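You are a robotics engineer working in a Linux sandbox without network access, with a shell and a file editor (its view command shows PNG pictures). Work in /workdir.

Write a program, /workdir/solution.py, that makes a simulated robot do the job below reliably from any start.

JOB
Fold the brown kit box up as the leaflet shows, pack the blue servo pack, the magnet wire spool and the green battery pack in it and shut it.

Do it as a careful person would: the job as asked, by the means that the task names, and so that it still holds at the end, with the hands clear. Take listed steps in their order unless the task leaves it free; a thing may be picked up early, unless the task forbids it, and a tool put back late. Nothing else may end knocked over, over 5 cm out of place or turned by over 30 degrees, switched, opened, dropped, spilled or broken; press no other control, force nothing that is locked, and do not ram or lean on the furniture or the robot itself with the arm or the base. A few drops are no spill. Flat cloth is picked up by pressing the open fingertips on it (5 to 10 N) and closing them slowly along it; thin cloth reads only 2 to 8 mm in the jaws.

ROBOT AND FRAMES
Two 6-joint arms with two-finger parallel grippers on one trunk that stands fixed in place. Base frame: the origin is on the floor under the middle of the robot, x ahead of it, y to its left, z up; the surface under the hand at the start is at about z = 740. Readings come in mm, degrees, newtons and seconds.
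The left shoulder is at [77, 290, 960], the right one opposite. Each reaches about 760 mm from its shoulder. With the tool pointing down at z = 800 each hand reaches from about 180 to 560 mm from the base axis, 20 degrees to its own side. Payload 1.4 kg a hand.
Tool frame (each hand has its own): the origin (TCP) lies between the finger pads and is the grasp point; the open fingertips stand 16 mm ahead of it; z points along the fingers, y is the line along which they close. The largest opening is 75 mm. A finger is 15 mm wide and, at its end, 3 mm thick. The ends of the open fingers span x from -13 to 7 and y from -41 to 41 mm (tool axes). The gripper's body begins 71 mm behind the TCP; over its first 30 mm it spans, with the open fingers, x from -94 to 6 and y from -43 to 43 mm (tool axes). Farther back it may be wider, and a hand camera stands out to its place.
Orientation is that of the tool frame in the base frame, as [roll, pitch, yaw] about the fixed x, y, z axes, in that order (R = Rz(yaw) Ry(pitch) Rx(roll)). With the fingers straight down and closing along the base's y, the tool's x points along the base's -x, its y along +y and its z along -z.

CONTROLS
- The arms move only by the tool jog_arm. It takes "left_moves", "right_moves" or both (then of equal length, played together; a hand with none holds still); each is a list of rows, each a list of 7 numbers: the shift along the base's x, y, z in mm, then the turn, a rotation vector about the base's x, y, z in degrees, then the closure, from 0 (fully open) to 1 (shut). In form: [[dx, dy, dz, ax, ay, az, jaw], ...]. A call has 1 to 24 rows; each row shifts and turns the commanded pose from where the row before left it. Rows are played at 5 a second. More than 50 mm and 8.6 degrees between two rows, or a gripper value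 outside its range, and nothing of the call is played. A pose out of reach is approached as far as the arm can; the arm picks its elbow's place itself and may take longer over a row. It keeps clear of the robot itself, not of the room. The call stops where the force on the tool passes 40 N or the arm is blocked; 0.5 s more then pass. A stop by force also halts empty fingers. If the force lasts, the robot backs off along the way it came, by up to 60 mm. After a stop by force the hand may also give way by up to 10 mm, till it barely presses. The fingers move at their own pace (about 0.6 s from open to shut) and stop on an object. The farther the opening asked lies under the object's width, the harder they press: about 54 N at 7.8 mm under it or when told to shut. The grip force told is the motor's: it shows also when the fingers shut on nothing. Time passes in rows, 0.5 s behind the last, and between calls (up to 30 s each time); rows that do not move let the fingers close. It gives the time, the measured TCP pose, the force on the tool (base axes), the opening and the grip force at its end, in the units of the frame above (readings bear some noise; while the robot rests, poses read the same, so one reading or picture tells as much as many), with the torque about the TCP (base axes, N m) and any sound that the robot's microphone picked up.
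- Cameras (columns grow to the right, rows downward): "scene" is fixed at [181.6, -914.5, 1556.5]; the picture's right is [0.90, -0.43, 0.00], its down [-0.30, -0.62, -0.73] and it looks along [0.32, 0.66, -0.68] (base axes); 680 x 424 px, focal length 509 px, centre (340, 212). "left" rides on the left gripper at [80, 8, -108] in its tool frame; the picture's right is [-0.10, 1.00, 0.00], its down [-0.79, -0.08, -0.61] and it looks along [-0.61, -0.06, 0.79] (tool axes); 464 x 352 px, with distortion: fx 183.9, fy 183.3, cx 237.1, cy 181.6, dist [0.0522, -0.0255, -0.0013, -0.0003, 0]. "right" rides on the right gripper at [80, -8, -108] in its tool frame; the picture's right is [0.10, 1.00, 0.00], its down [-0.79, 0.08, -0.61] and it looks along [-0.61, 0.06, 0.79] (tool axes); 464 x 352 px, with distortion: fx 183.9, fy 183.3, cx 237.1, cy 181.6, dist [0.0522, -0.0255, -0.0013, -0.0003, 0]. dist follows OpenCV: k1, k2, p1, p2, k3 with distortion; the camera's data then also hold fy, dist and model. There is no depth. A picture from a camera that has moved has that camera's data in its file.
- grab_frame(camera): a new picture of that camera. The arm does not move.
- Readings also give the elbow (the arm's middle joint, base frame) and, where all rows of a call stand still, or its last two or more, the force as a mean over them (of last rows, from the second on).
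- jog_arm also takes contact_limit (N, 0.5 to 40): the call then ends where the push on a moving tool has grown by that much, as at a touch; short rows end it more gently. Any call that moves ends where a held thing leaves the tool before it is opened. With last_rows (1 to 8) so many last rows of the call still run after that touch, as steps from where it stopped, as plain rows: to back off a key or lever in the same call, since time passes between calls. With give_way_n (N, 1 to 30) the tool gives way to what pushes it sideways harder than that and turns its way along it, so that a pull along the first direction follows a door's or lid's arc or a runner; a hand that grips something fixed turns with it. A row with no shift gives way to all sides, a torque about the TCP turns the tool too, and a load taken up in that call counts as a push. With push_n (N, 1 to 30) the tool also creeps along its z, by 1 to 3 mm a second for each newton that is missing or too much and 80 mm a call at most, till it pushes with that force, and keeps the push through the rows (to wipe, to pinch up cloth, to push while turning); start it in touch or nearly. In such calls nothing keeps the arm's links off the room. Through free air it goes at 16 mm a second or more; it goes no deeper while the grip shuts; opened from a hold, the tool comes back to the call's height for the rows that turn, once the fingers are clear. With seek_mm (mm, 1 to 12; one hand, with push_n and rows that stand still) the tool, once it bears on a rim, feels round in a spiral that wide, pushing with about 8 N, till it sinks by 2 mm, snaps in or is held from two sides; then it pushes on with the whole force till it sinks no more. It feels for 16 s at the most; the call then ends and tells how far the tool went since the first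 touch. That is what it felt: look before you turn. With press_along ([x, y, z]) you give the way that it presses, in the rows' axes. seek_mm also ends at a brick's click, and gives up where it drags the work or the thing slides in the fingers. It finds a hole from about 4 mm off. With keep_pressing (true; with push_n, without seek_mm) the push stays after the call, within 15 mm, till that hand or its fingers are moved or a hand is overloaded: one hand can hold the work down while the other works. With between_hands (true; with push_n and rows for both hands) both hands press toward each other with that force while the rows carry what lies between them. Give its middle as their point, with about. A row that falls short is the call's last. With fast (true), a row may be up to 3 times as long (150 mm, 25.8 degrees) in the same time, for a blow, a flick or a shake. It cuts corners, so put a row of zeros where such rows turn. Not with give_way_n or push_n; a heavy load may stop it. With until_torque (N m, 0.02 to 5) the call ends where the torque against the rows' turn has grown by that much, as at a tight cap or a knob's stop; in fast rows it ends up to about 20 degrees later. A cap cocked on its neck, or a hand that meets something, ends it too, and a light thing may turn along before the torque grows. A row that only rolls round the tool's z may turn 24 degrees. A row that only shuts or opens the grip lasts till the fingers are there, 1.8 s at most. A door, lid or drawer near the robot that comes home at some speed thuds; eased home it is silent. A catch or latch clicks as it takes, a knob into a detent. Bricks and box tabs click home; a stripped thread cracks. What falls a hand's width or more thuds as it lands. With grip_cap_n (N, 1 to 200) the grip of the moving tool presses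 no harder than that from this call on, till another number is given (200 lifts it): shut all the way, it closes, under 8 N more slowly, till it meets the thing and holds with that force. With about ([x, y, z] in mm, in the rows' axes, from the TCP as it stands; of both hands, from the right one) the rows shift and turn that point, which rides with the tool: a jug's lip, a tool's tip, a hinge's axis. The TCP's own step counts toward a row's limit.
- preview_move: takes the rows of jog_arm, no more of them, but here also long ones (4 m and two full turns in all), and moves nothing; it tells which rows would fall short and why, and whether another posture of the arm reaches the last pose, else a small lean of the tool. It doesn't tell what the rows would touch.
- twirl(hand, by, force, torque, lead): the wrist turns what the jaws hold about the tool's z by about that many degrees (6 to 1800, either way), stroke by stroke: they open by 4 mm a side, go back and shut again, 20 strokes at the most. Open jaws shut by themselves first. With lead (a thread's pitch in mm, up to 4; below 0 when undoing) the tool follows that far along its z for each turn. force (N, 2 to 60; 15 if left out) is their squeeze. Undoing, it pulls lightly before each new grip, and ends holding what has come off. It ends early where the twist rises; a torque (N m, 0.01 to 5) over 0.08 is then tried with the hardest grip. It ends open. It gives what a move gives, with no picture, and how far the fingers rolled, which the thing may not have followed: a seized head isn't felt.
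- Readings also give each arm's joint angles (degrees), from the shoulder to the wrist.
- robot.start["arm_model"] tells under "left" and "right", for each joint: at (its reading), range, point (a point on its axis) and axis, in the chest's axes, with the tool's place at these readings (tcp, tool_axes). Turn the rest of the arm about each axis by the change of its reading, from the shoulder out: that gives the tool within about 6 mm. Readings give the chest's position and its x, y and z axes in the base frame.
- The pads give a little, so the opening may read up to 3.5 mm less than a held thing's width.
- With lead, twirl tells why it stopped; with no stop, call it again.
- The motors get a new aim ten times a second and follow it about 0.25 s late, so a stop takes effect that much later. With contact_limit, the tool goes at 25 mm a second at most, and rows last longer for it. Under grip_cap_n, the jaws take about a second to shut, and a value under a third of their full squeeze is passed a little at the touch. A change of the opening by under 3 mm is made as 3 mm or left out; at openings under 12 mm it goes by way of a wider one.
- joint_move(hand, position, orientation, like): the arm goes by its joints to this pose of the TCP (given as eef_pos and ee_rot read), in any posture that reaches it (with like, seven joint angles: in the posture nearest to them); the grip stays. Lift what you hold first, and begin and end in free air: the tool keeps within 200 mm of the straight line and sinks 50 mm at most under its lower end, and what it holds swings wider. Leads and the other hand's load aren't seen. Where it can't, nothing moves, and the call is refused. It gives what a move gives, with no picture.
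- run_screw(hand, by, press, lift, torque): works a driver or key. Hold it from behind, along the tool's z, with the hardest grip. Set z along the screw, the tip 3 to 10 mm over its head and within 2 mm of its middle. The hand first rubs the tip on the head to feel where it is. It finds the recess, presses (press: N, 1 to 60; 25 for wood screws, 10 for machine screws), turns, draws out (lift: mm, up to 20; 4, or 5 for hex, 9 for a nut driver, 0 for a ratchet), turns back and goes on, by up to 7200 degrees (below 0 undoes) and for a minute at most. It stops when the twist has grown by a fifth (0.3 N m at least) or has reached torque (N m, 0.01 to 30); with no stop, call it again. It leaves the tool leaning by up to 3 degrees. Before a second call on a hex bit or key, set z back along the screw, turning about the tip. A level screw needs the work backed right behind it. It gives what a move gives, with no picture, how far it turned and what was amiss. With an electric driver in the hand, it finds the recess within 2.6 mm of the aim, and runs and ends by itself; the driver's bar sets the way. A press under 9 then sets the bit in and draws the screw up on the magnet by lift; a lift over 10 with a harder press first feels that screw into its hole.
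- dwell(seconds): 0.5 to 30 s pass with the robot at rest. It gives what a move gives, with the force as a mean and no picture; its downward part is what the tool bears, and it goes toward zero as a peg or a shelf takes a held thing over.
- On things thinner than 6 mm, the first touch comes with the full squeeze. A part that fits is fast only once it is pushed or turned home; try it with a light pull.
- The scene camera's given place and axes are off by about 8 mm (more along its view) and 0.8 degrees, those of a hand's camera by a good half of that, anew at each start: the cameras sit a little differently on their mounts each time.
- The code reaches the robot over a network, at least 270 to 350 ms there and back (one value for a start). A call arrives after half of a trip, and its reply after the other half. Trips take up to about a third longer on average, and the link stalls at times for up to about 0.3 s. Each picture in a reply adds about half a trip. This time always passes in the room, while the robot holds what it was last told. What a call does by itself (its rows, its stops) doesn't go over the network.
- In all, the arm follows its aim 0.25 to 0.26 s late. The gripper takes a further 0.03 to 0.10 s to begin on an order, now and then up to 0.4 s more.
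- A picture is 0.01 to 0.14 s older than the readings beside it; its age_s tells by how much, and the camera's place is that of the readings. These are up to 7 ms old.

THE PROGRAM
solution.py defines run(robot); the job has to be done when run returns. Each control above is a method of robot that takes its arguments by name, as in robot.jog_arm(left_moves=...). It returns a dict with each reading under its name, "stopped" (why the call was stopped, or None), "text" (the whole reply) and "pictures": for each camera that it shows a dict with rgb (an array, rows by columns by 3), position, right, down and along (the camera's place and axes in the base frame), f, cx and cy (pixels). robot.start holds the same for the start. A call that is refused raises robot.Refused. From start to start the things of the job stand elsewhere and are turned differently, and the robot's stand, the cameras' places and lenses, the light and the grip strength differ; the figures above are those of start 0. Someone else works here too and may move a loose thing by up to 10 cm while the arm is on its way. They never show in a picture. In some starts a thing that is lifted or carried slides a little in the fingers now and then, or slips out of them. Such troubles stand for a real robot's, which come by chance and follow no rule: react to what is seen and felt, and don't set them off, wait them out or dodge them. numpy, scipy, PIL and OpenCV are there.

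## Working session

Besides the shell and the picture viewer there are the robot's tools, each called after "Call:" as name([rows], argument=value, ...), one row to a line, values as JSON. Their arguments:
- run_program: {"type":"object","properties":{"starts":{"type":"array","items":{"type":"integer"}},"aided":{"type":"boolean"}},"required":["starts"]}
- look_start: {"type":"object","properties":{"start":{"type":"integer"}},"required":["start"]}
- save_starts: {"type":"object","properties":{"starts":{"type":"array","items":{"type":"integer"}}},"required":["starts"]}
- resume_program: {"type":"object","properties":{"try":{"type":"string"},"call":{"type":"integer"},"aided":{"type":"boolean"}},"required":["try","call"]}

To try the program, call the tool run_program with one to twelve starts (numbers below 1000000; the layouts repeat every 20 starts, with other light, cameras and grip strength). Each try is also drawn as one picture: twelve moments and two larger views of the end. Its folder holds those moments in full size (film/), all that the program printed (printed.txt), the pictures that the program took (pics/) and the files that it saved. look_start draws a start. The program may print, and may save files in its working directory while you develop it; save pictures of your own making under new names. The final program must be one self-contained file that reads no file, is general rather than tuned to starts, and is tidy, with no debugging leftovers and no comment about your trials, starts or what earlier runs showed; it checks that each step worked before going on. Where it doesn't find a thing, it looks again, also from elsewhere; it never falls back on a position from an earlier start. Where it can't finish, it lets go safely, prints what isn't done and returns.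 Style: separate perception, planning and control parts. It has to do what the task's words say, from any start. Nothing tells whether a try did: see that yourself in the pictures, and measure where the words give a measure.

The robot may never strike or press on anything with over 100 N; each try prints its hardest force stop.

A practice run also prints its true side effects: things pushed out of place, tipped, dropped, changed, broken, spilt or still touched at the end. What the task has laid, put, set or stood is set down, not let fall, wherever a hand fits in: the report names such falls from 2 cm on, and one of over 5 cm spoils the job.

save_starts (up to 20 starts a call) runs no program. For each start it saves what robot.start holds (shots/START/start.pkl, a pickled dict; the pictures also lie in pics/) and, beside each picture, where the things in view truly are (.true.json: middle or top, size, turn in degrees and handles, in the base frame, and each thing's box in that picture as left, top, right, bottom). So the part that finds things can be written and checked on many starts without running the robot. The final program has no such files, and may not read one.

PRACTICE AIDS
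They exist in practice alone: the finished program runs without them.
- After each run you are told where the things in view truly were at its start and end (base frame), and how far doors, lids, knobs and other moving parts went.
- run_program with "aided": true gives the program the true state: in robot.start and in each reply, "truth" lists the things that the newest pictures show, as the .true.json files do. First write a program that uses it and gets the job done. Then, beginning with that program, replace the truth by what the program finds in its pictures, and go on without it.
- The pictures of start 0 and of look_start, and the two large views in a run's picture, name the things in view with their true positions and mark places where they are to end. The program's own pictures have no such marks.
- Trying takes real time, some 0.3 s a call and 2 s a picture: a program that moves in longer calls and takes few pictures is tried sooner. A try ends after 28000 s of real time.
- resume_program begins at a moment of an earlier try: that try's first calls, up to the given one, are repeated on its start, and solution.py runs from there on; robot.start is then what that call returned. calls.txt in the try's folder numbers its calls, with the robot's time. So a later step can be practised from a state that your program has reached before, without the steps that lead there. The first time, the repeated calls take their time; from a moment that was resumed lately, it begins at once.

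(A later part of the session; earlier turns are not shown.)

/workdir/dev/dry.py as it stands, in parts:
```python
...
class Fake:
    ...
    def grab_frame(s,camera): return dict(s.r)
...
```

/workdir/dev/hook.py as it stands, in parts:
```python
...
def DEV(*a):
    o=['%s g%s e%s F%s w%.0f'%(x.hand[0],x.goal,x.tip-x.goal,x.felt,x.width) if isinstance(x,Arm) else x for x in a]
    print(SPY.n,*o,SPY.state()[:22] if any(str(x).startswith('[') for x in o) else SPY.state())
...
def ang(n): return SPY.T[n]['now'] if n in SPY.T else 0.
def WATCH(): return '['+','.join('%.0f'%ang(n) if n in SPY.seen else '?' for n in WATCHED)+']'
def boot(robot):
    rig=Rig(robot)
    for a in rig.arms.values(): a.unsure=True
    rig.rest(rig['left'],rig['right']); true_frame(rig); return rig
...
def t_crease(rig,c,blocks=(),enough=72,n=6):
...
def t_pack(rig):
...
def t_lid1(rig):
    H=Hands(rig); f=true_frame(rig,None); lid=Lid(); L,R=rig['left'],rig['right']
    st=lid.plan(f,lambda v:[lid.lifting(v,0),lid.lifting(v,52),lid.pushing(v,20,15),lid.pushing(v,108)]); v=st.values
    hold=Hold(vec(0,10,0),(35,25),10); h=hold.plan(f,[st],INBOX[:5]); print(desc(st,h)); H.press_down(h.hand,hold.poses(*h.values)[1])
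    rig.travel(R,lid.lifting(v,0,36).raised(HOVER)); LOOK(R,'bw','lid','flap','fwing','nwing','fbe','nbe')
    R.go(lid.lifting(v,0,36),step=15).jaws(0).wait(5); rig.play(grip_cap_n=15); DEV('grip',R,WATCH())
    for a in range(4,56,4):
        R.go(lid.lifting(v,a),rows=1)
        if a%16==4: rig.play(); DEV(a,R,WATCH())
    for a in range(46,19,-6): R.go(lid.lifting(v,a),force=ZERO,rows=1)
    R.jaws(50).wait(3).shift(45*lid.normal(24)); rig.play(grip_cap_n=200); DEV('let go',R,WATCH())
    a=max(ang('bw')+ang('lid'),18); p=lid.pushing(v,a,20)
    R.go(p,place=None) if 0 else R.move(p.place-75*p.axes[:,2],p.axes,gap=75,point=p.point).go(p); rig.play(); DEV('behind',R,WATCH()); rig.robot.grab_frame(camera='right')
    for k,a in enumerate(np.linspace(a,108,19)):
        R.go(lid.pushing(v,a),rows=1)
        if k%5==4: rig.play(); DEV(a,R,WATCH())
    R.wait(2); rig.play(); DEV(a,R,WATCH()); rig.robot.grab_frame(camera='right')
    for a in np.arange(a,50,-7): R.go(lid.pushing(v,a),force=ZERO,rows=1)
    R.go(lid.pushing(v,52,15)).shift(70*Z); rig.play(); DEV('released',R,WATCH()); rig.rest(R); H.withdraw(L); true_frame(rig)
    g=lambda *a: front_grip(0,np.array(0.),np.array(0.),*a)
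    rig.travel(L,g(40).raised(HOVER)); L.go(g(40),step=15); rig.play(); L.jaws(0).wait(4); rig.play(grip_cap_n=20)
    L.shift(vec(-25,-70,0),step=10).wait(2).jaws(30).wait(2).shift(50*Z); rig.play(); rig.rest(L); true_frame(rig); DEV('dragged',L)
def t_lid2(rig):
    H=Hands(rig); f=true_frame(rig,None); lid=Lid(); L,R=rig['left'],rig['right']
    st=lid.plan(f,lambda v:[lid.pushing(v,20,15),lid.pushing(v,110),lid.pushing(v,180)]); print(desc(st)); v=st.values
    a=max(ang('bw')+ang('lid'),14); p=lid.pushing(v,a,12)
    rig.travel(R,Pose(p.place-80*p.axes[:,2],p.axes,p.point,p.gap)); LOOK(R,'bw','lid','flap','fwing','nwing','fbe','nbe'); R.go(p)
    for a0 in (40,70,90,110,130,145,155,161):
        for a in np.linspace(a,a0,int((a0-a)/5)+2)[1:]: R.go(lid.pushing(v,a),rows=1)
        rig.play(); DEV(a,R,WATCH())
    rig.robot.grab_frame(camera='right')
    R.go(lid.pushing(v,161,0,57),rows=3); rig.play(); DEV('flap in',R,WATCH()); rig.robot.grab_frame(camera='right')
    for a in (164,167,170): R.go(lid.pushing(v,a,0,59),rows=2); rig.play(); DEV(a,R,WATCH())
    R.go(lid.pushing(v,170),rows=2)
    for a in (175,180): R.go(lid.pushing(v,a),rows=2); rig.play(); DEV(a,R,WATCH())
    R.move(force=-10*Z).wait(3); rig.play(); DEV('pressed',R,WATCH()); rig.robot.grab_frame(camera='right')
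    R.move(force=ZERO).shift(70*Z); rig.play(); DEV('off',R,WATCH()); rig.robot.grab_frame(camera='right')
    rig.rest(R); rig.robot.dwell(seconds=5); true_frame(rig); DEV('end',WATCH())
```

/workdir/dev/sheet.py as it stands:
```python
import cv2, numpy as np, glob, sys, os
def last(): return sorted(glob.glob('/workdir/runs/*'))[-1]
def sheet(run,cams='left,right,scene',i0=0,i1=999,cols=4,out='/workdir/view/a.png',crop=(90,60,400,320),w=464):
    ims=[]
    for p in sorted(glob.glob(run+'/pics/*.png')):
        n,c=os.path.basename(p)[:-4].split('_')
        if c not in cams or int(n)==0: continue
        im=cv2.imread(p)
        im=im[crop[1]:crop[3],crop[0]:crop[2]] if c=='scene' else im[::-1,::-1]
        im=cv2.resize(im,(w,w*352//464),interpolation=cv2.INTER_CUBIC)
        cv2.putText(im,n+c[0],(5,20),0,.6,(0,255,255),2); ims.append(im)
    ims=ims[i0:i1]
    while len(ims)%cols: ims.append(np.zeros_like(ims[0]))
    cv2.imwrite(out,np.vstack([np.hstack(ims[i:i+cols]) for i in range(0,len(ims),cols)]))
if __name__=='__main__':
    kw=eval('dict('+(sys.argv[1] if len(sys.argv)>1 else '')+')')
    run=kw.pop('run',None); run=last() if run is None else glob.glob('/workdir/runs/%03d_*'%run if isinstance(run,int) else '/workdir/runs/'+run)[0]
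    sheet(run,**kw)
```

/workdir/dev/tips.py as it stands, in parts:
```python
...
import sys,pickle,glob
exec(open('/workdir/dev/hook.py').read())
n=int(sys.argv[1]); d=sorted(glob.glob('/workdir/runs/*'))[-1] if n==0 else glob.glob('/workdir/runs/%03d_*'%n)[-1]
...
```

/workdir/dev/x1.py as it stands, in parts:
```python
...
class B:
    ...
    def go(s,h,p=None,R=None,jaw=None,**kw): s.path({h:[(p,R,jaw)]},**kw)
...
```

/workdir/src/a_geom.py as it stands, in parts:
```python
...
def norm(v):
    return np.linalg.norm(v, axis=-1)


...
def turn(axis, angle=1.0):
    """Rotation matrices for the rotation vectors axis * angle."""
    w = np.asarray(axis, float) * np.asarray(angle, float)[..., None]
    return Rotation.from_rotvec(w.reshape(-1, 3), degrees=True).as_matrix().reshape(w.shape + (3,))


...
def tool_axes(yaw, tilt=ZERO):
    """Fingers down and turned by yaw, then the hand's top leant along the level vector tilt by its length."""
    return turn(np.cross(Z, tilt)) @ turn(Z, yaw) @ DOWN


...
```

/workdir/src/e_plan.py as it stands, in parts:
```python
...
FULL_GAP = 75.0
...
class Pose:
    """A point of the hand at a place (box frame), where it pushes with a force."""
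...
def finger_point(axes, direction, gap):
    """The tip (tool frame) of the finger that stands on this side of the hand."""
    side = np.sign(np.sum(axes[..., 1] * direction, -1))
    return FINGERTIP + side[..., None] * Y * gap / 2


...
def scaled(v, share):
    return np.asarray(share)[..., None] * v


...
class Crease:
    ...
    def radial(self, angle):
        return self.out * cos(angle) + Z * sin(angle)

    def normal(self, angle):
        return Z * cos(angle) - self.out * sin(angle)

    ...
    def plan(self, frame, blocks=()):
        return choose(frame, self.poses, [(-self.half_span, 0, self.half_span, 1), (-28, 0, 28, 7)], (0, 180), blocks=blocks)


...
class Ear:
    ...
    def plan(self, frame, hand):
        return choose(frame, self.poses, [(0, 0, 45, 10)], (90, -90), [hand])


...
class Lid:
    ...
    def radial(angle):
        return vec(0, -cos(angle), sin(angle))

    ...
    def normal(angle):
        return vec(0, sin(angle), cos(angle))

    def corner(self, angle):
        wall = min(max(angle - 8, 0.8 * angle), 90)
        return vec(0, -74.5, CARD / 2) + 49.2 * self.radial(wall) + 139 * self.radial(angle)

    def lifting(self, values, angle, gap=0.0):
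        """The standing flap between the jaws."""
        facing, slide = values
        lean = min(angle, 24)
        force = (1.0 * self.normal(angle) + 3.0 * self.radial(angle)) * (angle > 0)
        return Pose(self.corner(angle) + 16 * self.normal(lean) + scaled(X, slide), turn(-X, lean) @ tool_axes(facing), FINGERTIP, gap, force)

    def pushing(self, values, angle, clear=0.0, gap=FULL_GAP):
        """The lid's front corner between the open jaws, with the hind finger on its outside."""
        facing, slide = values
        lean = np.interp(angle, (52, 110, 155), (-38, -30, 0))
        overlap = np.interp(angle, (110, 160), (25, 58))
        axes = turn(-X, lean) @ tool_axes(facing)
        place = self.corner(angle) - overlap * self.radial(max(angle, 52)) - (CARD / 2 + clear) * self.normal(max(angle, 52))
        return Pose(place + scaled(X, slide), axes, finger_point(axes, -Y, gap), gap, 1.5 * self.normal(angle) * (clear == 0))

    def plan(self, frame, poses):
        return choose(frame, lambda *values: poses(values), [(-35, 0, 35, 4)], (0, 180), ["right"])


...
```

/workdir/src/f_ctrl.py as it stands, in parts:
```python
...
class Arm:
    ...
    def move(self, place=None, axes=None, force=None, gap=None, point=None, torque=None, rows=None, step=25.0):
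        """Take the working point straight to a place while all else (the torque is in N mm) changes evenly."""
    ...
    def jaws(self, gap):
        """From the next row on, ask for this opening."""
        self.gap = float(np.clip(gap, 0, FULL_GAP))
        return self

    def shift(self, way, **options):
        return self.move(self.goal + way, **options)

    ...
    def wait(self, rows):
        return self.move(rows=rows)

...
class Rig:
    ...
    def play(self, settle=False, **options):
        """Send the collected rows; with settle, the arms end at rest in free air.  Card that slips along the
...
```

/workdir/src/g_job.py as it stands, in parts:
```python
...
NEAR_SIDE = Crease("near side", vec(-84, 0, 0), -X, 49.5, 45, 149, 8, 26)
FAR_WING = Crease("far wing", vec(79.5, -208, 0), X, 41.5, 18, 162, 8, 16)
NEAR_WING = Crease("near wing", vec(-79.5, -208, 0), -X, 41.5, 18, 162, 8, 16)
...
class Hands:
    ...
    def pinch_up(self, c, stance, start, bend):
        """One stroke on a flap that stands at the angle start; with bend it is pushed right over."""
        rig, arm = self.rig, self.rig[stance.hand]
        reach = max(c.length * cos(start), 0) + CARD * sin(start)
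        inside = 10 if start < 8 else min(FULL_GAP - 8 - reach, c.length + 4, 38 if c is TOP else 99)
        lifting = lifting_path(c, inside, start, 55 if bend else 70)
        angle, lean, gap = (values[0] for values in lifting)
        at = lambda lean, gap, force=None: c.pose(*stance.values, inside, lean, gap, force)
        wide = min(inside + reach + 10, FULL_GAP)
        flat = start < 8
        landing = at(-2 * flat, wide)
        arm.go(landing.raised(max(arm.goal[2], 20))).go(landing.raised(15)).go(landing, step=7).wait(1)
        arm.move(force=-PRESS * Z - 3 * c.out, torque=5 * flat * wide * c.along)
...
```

Call:
resume_program(try="054_start15", call=489, aided=true)

```text
start 15: the program ran to its end; ended at 1110 s after 37 calls; force stops 0; side effects: none; picture: runs/055_start15/film.png
truly, at the start (base frame, mm): brown kit box middle [370.0, 62.0, 741.0], turned -179.0 degrees; blue servo pack middle [599.0, 108.0, 752.0], turned 80.0 degrees; brown kit box inside top [370.0, 60.0, 743.0], turned -179.0 degrees; magnet wire spool middle [598.0, -19.0, 751.0], turned 16.0 degrees; green battery pack middle [564.0, -115.0, 751.0], turned -117.0 degrees; brown kit box right lid wing middle [276.0, -137.0, 741.0], turned to 0.0 degrees (shut 90.0, open 0.0); brown kit box right front ear middle [259.0, 160.0, 741.0], turned to -0.0 degrees (shut 90.0, open 0.0); brown kit box front wall middle [368.0, 161.0, 741.0], turned to -0.0 degrees (shut 90.0, open 0.0); brown kit box lid middle [374.0, -132.0, 741.0], turned to 0.0 degrees (shut 90.0, open 0.0); brown kit box wall top middle [367.0, 189.0, 741.0], turned to -0.0 degrees (shut 90.0, open 0.0); brown kit box right side middle [261.0, 59.0, 741.0], turned to -0.0 degrees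 (shut 90.0, open 0.0); brown kit box right back ear middle [264.0, -39.0, 741.0], turned to 0.0 degrees (shut 90.0, open 0.0); brown kit box inner wall middle [367.0, 216.0, 741.0], turned to 0.0 degrees (shut 90.0, open 0.0); brown kit box back wall middle [372.0, -38.0, 741.0], turned to -0.0 degrees (shut 90.0, open 0.0); brown kit box lid flap middle [376.0, -221.0, 741.0], turned to 0.0 degrees (shut 90.0, open 0.0); brown kit box left lid wing middle [472.0, -133.0, 741.0], turned to 0.0 degrees (shut 90.0, open 0.0)
truly, at the end (base frame, mm): brown kit box middle [346.0, 67.0, 741.0], turned 177.0 degrees; blue servo pack middle [311.0, 39.0, 755.0], turned 178.0 degrees; brown kit box inside top [346.0, 66.0, 743.0], turned 177.0 degrees; magnet wire spool middle [329.0, 103.0, 754.0], turned 51.0 degrees; green battery pack middle [385.0, 62.0, 754.0], turned -95.0 degrees; red t-shirt middle [345.0, 402.0, 775.0], its own corners (two of the hem, then the upper outer ends) [[300.0, 396.0, 743.0], [340.0, 389.0, 741.0], [391.0, 329.0, 741.0], [325.0, 503.0, 741.0]], the middle of its top edge [399.0, 416.0, 747.0], 20% lying open; folded blue t-shirt middle [398.0, -350.0, 771.0], turned -89.0 degrees; folded blue t-shirt middle [400.0, -338.0, 750.0], turned -91.0 degrees; brown kit box lid flap middle [336.0, -126.0, 893.0], turned to 73.0 degrees (shut 90.0, open 0.0); brown kit box wall top middle [350.0, 139.0, 791.0], turned to 84.4 degrees (shut 90.0, open 0.0); brown kit box front wall middle [351.0, 142.0, 766.0], turned to 89.4 degrees (shut 90.0, open 0.0); brown kit box inner wall middle [350.0, 135.0, 767.0], turned to 94.7 degrees (shut 90.0, open 0.0); brown kit box lid middle [338.0, -92.0, 823.0], turned to 15.4 degrees (shut 90.0, open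 0.0); blue tray middle [329.0, -570.0, 757.0], turned -90.0 degrees; brown kit box right lid wing middle [251.0, -76.0, 836.0], turned to 65.8 degrees (shut 90.0, open 0.0); brown kit box left lid wing middle [422.0, -85.0, 837.0], turned to 77.0 degrees (shut 90.0, open 0.0)
truly, parts that move: brown kit box right lid wing turns from 90 (shut) to 0 (open) degrees: 0 at the start, 0 to 71 on the way, 65.8 at the end; brown kit box right front ear turns from 90 (shut) to 0 (open) degrees: -0 at the start, -0 to 89.6 on the way, 89.6 at the end; brown kit box front wall turns from 90 (shut) to 0 (open) degrees: -0 at the start, -0 to 90 on the way, 89.4 at the end; brown kit box lid turns from 90 (shut) to 0 (open) degrees: 0 at the start, -2 to 41.7 on the way, 15.4 at the end; brown kit box wall top turns from 90 (shut) to 0 (open) degrees: -0 at the start, -0 to 84.4 on the way, 84.4 at the end; brown kit box right side turns from 90 (shut) to 0 (open) degrees: -0 at the start, -0 to 89 on the way, 88.9 at the end; brown kit box right back ear turns from 90 (shut) to 0 (open) degrees: 0 at the start, 0 to 156.7 on the way, 89 at the end; brown kit box inner wall turns from 90 (shut) to 0 (open) degrees: 0 at the start, 0 to 98.8 on the way, 94.7 at the end
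```

```bash
cd /workdir; ./o | cut -c1-150; python dev/sheet.py "cams='right,scene',cols=3,w=560,i0=2,i1=9"
```

```text
r [ 0. -0.] room47
14 40.0 r g[  -0.  -208.4   96.2] e[3.3 3.5 3.6] F[ 0.6 -1.  -2.2] w75 [34,8,91,79,71,89,87] B(339,15,741)-3/0 flap
15 70.0 r g[  -0.  -137.9  151.5] e[-0.4  2.7  2.2] F[-2.8 -1.9 -1.9] w75 [60,10,91,79,71,89,87] B(338,17,742)-4/0 flap
16 90.0 r g[ -0.  -82.7 164.1] e[-2.2  3.7  2.3] F[-3.8 -4.5 -0.8] w75 [80,10,91,79,71,89,89] B(338,17,741)-4/0 flap
17 110.0 r g[ -0.  -36.8 158.1] e[-3.4  0.2  2. ] F[-3.5 -4.  -1.3] w75 [90,17,91,79,71,90,90] B(338,17,741)-4/0 flap
18 130.0 r g[ -0.  -10.7 128.6] e[-0.4  4.4  3.8] F[-4.  -5.1  0.1] w75 [90,38,91,79,71,?,?] B(338,17,741)-4/0 flap
19 145.0 r g[ -0.   -0.8 103.8] e[-1.1 -4.6 19.8] F[-2.8 -7.9  5.3] w75 [90,41,91,78,70,?,?] B(338,17,741)-4/0 flap
20 155.0 r g[-0.   1.3 87.4] e[ -2.6 -14.3  21.2] F[-1.1 -6.1  6.9] w75 [90,41,91,78,69,?,?] B(338,23,741)-4/0 flap
21 161.0 r g[-0.   1.6 78.2] e[ -4.  -19.5  23.8] F[ 1.8 -2.5 10.6] w75 [90,42,94,78,68,?,?] B(338,23,741)-4/0 flap
23 NOTE [('stopped in row 3 (right hand)', 'the held thing left the tool; the commanded pose is now the measured one')]
24 flap in r g[-0.   1.6 78.2] e[ -3.7 -16.1  19.4] F[ 2.8  2.2 10.3] w56 [90,42,133,78,67,90,?] B(339,32,741)-4/0 lid=
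26 164 r g[-0.   3.  74.2] e[ -4.3 -16.3  22.3] F[-4.1 -8.4  8.5] w59 [90,42,129,78,67,90,?] B(339,32,741)-4/0 lid=
27 167 r g[-0.   4.1 70.1] e[ -4.5 -17.3  26.3] F[ 0.4 -3.2 12.5] w59 [90,42,129,78,67,90,?] B(339,32,741)-4/0 lid=
28 170 r g[-0.   5.  65.9] e[ -4.7 -18.6  29.7] F[ 1.7 -2.5 14.6] w59 [90,42,129,78,67,90,?] B(339,32,741)-4/0 lid=
29 175 r g[-0.   6.1 59. ] e[ -4.6 -25.4  26.1] F[-0.5 -4.6 12. ] w75 [90,42,116,77,67,90,?] B(339,36,741)-5/0 lid=
30 180 r g[-0.   6.5 51.9] e[ -4.8 -26.7  32. ] F[ 0.6 -3.3 14.8] w75 [90,42,118,77,67,90,?] B(339,36,741)-5/0 lid=
31 pressed r g[-0.   6.5 51.9] e[ -5.5 -30.   26.6] F[-1.9 -7.5 22.3] w75 [91,42,121,77,66,90,90] B(339,36,741)-5/0 lid=
33 off r g[ -0.    6.5 121.9] e[ 2.7 -1.8 -1.8] F[ 0.2 -0.6 -2.5] w75 [84,30,92,77,66,89,89] B(346,69,741)-3/0 flap
37 end [?,15,73,?,66,?,?] B(346,67,741)-3/0 flap
end None
```

View /workdir/view/a.png

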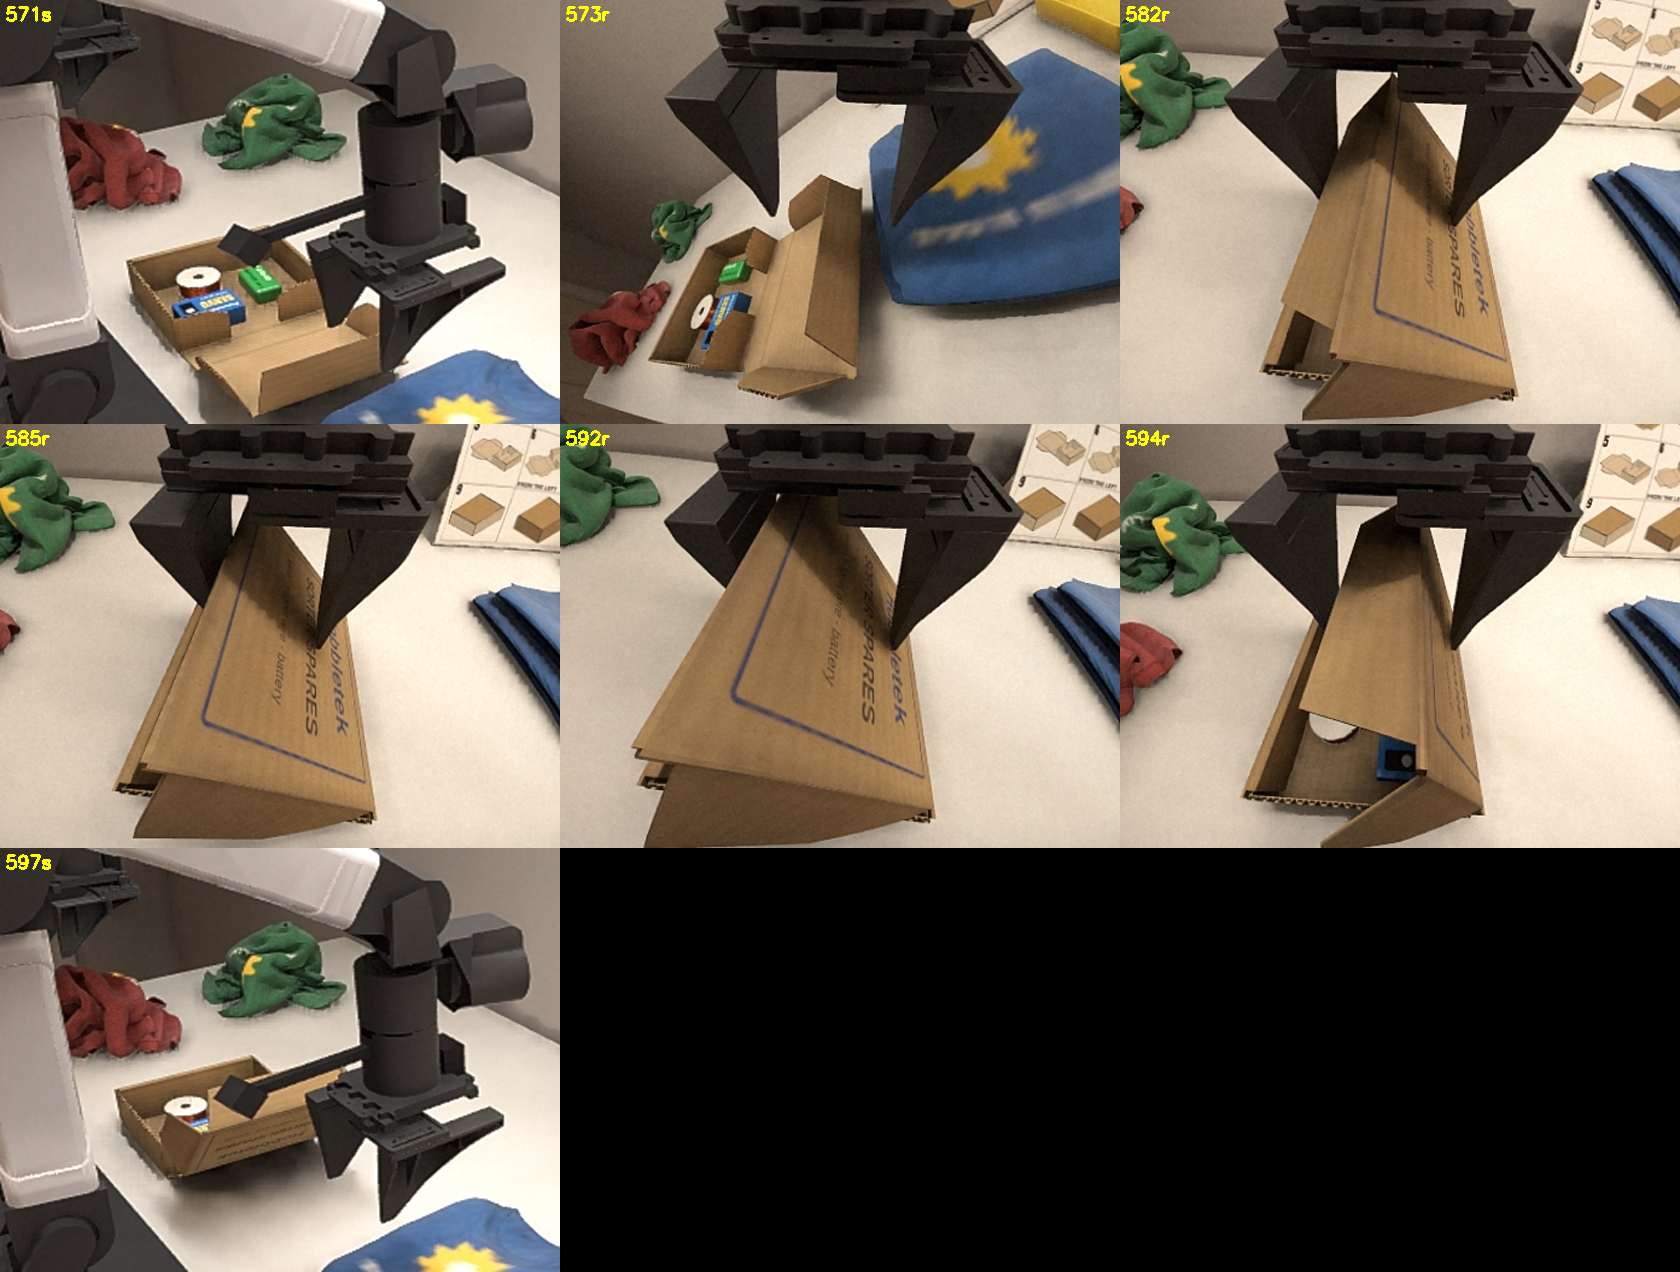

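```bash
cd /workdir; python - <<'E'
p='src/e_plan.py'; s=open(p).read()
old=s[s.index("    def pushing("):s.index("    def plan(self, frame, poses):")]
new='''    def pushing(self, values, angle, clear=0.0):
        """The lid's front corner between the open jaws, with the hind finger on its outside."""
        facing, slide = values
        lean, overlap, gap = (np.interp(angle, (52, 110, 156), steps) for steps in ((-38, -30, -16), (25, 25, 48), (75, 75, 68)))
        axes = turn(-X, lean) @ tool_axes(facing)
        place = self.corner(angle) - overlap * self.radial(max(angle, 52)) - (CARD / 2 + clear) * self.normal(max(angle, 52))
        return Pose(place + scaled(X, slide), axes, finger_point(axes, -Y, gap), gap, 1.5 * self.normal(angle) * (clear == 0))

    def tucking(self, values, angle, droop):
        """The hind finger on the lid and the other on the flap, which points down by droop."""
        facing, slide = values
        hind = self.corner(angle) - 48 * self.radial(angle) - CARD / 2 * self.normal(angle)
        span = self.corner(angle) + 28 * self.radial(180 + droop) - CARD / 2 * self.normal(180 + droop) - hind
        axes = turn(-X, np.degrees(np.arctan2(-span[2], span[1]))) @ tool_axes(facing)
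        return Pose(hind + scaled(X, slide), axes, finger_point(axes, -Y, norm(span)), norm(span), 2 * self.normal(angle))

'''
s=s.replace(old,new); open(p,'w').write(s)
p='src/g_job.py'; s=open(p).read()
s=s.replace("X, 41.5, 18, 162, 8, 16)","X, 41.5, 18, 172, 8, 16)").replace("min(FULL_GAP - 8 - reach, c.length + 4,","min(FULL_GAP - 8 - reach, c.length,")
open(p,'w').write(s)
s=open('dev/hook.py').read()
a=s.index("    for a0 in (40,70,90,110,130,145,155,161):"); b=s.index("    R.move(force=-10*Z).wait(3); rig.play(); DEV('pressed'")
s=s[:a]+'''    for a0 in (90,125,135,145,156):
        for a in np.linspace(a,a0,int((a0-a)/5)+2)[1:]: R.go(lid.pushing(v,a),rows=1)
        rig.play(); DEV(a,R,WATCH())
    for d in (35,55,75,90): R.go(lid.tucking(v,156,d),rows=3); rig.play(); DEV('droop',d,R,WATCH())
    rig.robot.grab_frame(camera='right')
    for a in (162,166,169): R.go(lid.tucking(v,a,90),rows=2); rig.play(); DEV(a,R,WATCH())
    rig.robot.grab_frame(camera='right')
    p=lid.tucking(v,169,90); ax=turn(X,12)@tool_axes(v[0]); R.move(p.place,gap=70,point=finger_point(ax,-Y,70),rows=3).move(axes=ax); rig.play(); DEV('open',R,WATCH())
    R.move(lid.tucking(v,180,90).place,rows=4); rig.play(); DEV('down',R,WATCH())
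'''+s[b:]
s=s.replace("lid.pushing(v,110),lid.pushing(v,180)]","lid.pushing(v,110),lid.tucking(v,156,90),lid.tucking(v,169,90)]")
s=s.replace("    for a in range(46,19,-6): R.go","    if OPEN_FLAP:\n        q=lid.lifting(v,52); R.move(lid.corner(52)+16*lid.normal(-22)+v[1]*X,turn(X,22)@tool_axes(v[0])).wait(3); rig.play(); DEV('opened',R,WATCH()); R.move(lid.corner(46)+16*Z+v[1]*X,tool_axes(v[0]))\n    for a in range(46,19,-6): R.go(lid.lifting(v,a),force=ZERO,rows=1) if not OPEN_FLAP else R.move(lid.corner(a)+16*Z+v[1]*X,force=ZERO,rows=1)\n    if 0: R.go")
s=s.replace("R.jaws(50).wait(3).shift(45*lid.normal(24))","R.jaws(60).wait(3).shift(45*lid.normal(10))").replace("a=max(ang('bw')+ang('lid'),18); p=lid.pushing(v,a,20)","a=14; p=lid.pushing(v,a,12)")
s+="OPEN_FLAP=False\n"
open('dev/hook.py','w').write(s)
E
cat > solution.py <<'E'
exec(open('/workdir/dev/hook.py').read())
OPEN_FLAP=True
@wrapped
def run(robot):
    rig=boot(robot)
    B=[(-97,97,-80,80,50),(-75,75,-280,-258,42)]
    t_crease(rig,FAR_WING,B,88,3); t_crease(rig,NEAR_WING,B,88,3)
    t_lid1(rig); t_pack(rig); t_lid2(rig)
E
sed -i 's/L.shift(vec(-25,-70,0),step=10)/L.shift(vec(-20,-45,0),step=10)/' dev/hook.py
python dev/dry.py; grep -E "room|ABORT" /tmp/dry/out.txt | head -3; tail -1 /tmp/dry/out.txt; sed -n 383,389p runs/054_start15/calls.txt
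```

```text
102 lines

far wing r [  0.    1.9 -10.9] room15
near wing r [180.   -2.1 -23.4] room22
r [  0.  -29.7] room5 | l [ 0.  19.5  6.  -2.5 -7.7 19.9] room15
end 0.0
383 836.6 s jog_arm
384 839.9 s jog_arm
385 841.2 s jog_arm
386 845.5 s jog_arm
387 845.8 s grab_frame
388 849.6 s jog_arm
389 851.9 s jog_arm
```

```bash
cd /workdir; ls; wc -l src/* dev/hook.py; cat solution.py
```

```text
dev
o
old
pics
runs
shots
solution.py
src
start0
t.py
view
   88 src/a_geom.py
   91 src/b_kin.py
    7 src/c_box.py
  339 src/e_plan.py
  208 src/f_ctrl.py
  147 src/g_job.py
  152 dev/hook.py
 1032 total
exec(open('/workdir/dev/hook.py').read())
OPEN_FLAP=True
@wrapped
def run(robot):
    rig=boot(robot)
    B=[(-97,97,-80,80,50),(-75,75,-280,-258,42)]
    t_crease(rig,FAR_WING,B,88,3); t_crease(rig,NEAR_WING,B,88,3)
    t_lid1(rig); t_pack(rig); t_lid2(rig)
```

Call:
resume_program(try="054_start15", call=387, aided=true)

```text
start 15: the program ran to its end; ended at 1096 s after 123 calls; force stops 0; side effects: kit box lid is still touched; kit box flap is still touched; picture: runs/056_start15/film.png
truly, at the start (base frame, mm): brown kit box middle [370.0, 62.0, 741.0], turned -179.0 degrees; blue servo pack middle [599.0, 108.0, 752.0], turned 80.0 degrees; brown kit box inside top [370.0, 60.0, 743.0], turned -179.0 degrees; magnet wire spool middle [598.0, -19.0, 751.0], turned 16.0 degrees; green battery pack middle [564.0, -115.0, 751.0], turned -117.0 degrees; brown kit box right lid wing middle [276.0, -137.0, 741.0], turned to 0.0 degrees (shut 90.0, open 0.0); brown kit box right front ear middle [259.0, 160.0, 741.0], turned to -0.0 degrees (shut 90.0, open 0.0); brown kit box front wall middle [368.0, 161.0, 741.0], turned to -0.0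 degrees (shut 90.0, open 0.0); brown kit box lid middle [374.0, -132.0, 741.0], turned to 0.0 degrees (shut 90.0, open 0.0); brown kit box wall top middle [367.0, 189.0, 741.0], turned to -0.0 degrees (shut 90.0, open 0.0); brown kit box right side middle [261.0, 59.0, 741.0], turned to -0.0 degrees (shut 90.0, open 0.0); brown kit box right back ear middle [264.0, -39.0, 741.0], turned to 0.0 degrees (shut 90.0, open 0.0); brown kit box inner wall middle [367.0, 216.0, 741.0], turned to 0.0 degrees (shut 90.0, open 0.0); brown kit box back wall middle [372.0, -38.0, 741.0], turned to -0.0 degrees (shut 90.0, open 0.0); brown kit box lid flap middle [376.0, -221.0, 741.0], turned to 0.0 degrees (shut 90.0, open 0.0); brown kit box left lid wing middle [472.0, -133.0, 741.0], turned to 0.0 degrees (shut 90.0, open 0.0)
truly, at the end (base frame, mm): brown kit box middle [343.0, -11.0, 741.0], turned 173.0 degrees; blue servo pack middle [310.0, -36.0, 755.0], turned 173.0 degrees; brown kit box inside top [343.0, -13.0, 743.0], turned 173.0 degrees; green battery pack middle [381.0, -16.0, 754.0], turned -97.0 degrees; brown kit box wall top middle [352.0, 59.0, 791.0], turned to 84.1 degrees (shut 90.0, open 0.0); brown kit box lid flap middle [353.0, 65.0, 791.0], turned to 55.5 degrees (shut 90.0, open 0.0); brown kit box right front ear middle [297.0, 66.0, 767.0], turned to 90.9 degrees (shut 90.0, open 0.0); brown kit box inner wall middle [352.0, 55.0, 767.0], turned to 95.0 degrees (shut 90.0, open 0.0); brown kit box front wall middle [353.0, 62.0, 766.0], turned to 90.6 degrees (shut 90.0, open 0.0); brown kit box lid middle [343.0, -16.0, 798.0], turned to 83.0 degrees (shut 90.0, open 0.0); brown kit box right lid wing middle [265.0, -1.0, 780.0], turned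 to 90.8 degrees (shut 90.0, open 0.0); brown kit box right side middle [260.0, -1.0, 766.0], turned to 88.9 degrees (shut 90.0, open 0.0); brown kit box left lid wing middle [421.0, -21.0, 780.0], turned to 95.0 degrees (shut 90.0, open 0.0); brown kit box left side middle [427.0, -22.0, 766.0], turned to 88.9 degrees (shut 90.0, open 0.0); brown kit box right back ear middle [278.0, -75.0, 766.0], turned to 90.5 degrees (shut 90.0, open 0.0); brown kit box back wall middle [334.0, -85.0, 766.0], turned to 90.6 degrees (shut 90.0, open 0.0)
truly, parts that move: brown kit box right lid wing turns from 90 (shut) to 0 (open) degrees: 0 at the start, 0 to 165.9 on the way, 90.8 at the end; brown kit box right front ear turns from 90 (shut) to 0 (open) degrees: -0 at the start, -0 to 90.9 on the way, 90.9 at the end; brown kit box front wall turns from 90 (shut) to 0 (open) degrees: -0 at the start, -0 to 90.6 on the way, 90.6 at the end; brown kit box lid turns from 90 (shut) to 0 (open) degrees: 0 at the start, -0.4 to 83 on the way, 83 at the end; brown kit box wall top turns from 90 (shut) to 0 (open) degrees: -0 at the start, -0 to 84.1 on the way, 84.1 at the end; brown kit box right side turns from 90 (shut) to 0 (open) degrees: -0 at the start, -0 to 88.9 on the way, 88.9 at the end; brown kit box right back ear turns from 90 (shut) to 0 (open) degrees: 0 at the start, 0 to 156.7 on the way, 90.5 at the end; brown kit box inner wall turns from 90 (shut) to 0 (open) degrees: 0 at the start, 0 to 98.8 on the way, 95 at the end
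```

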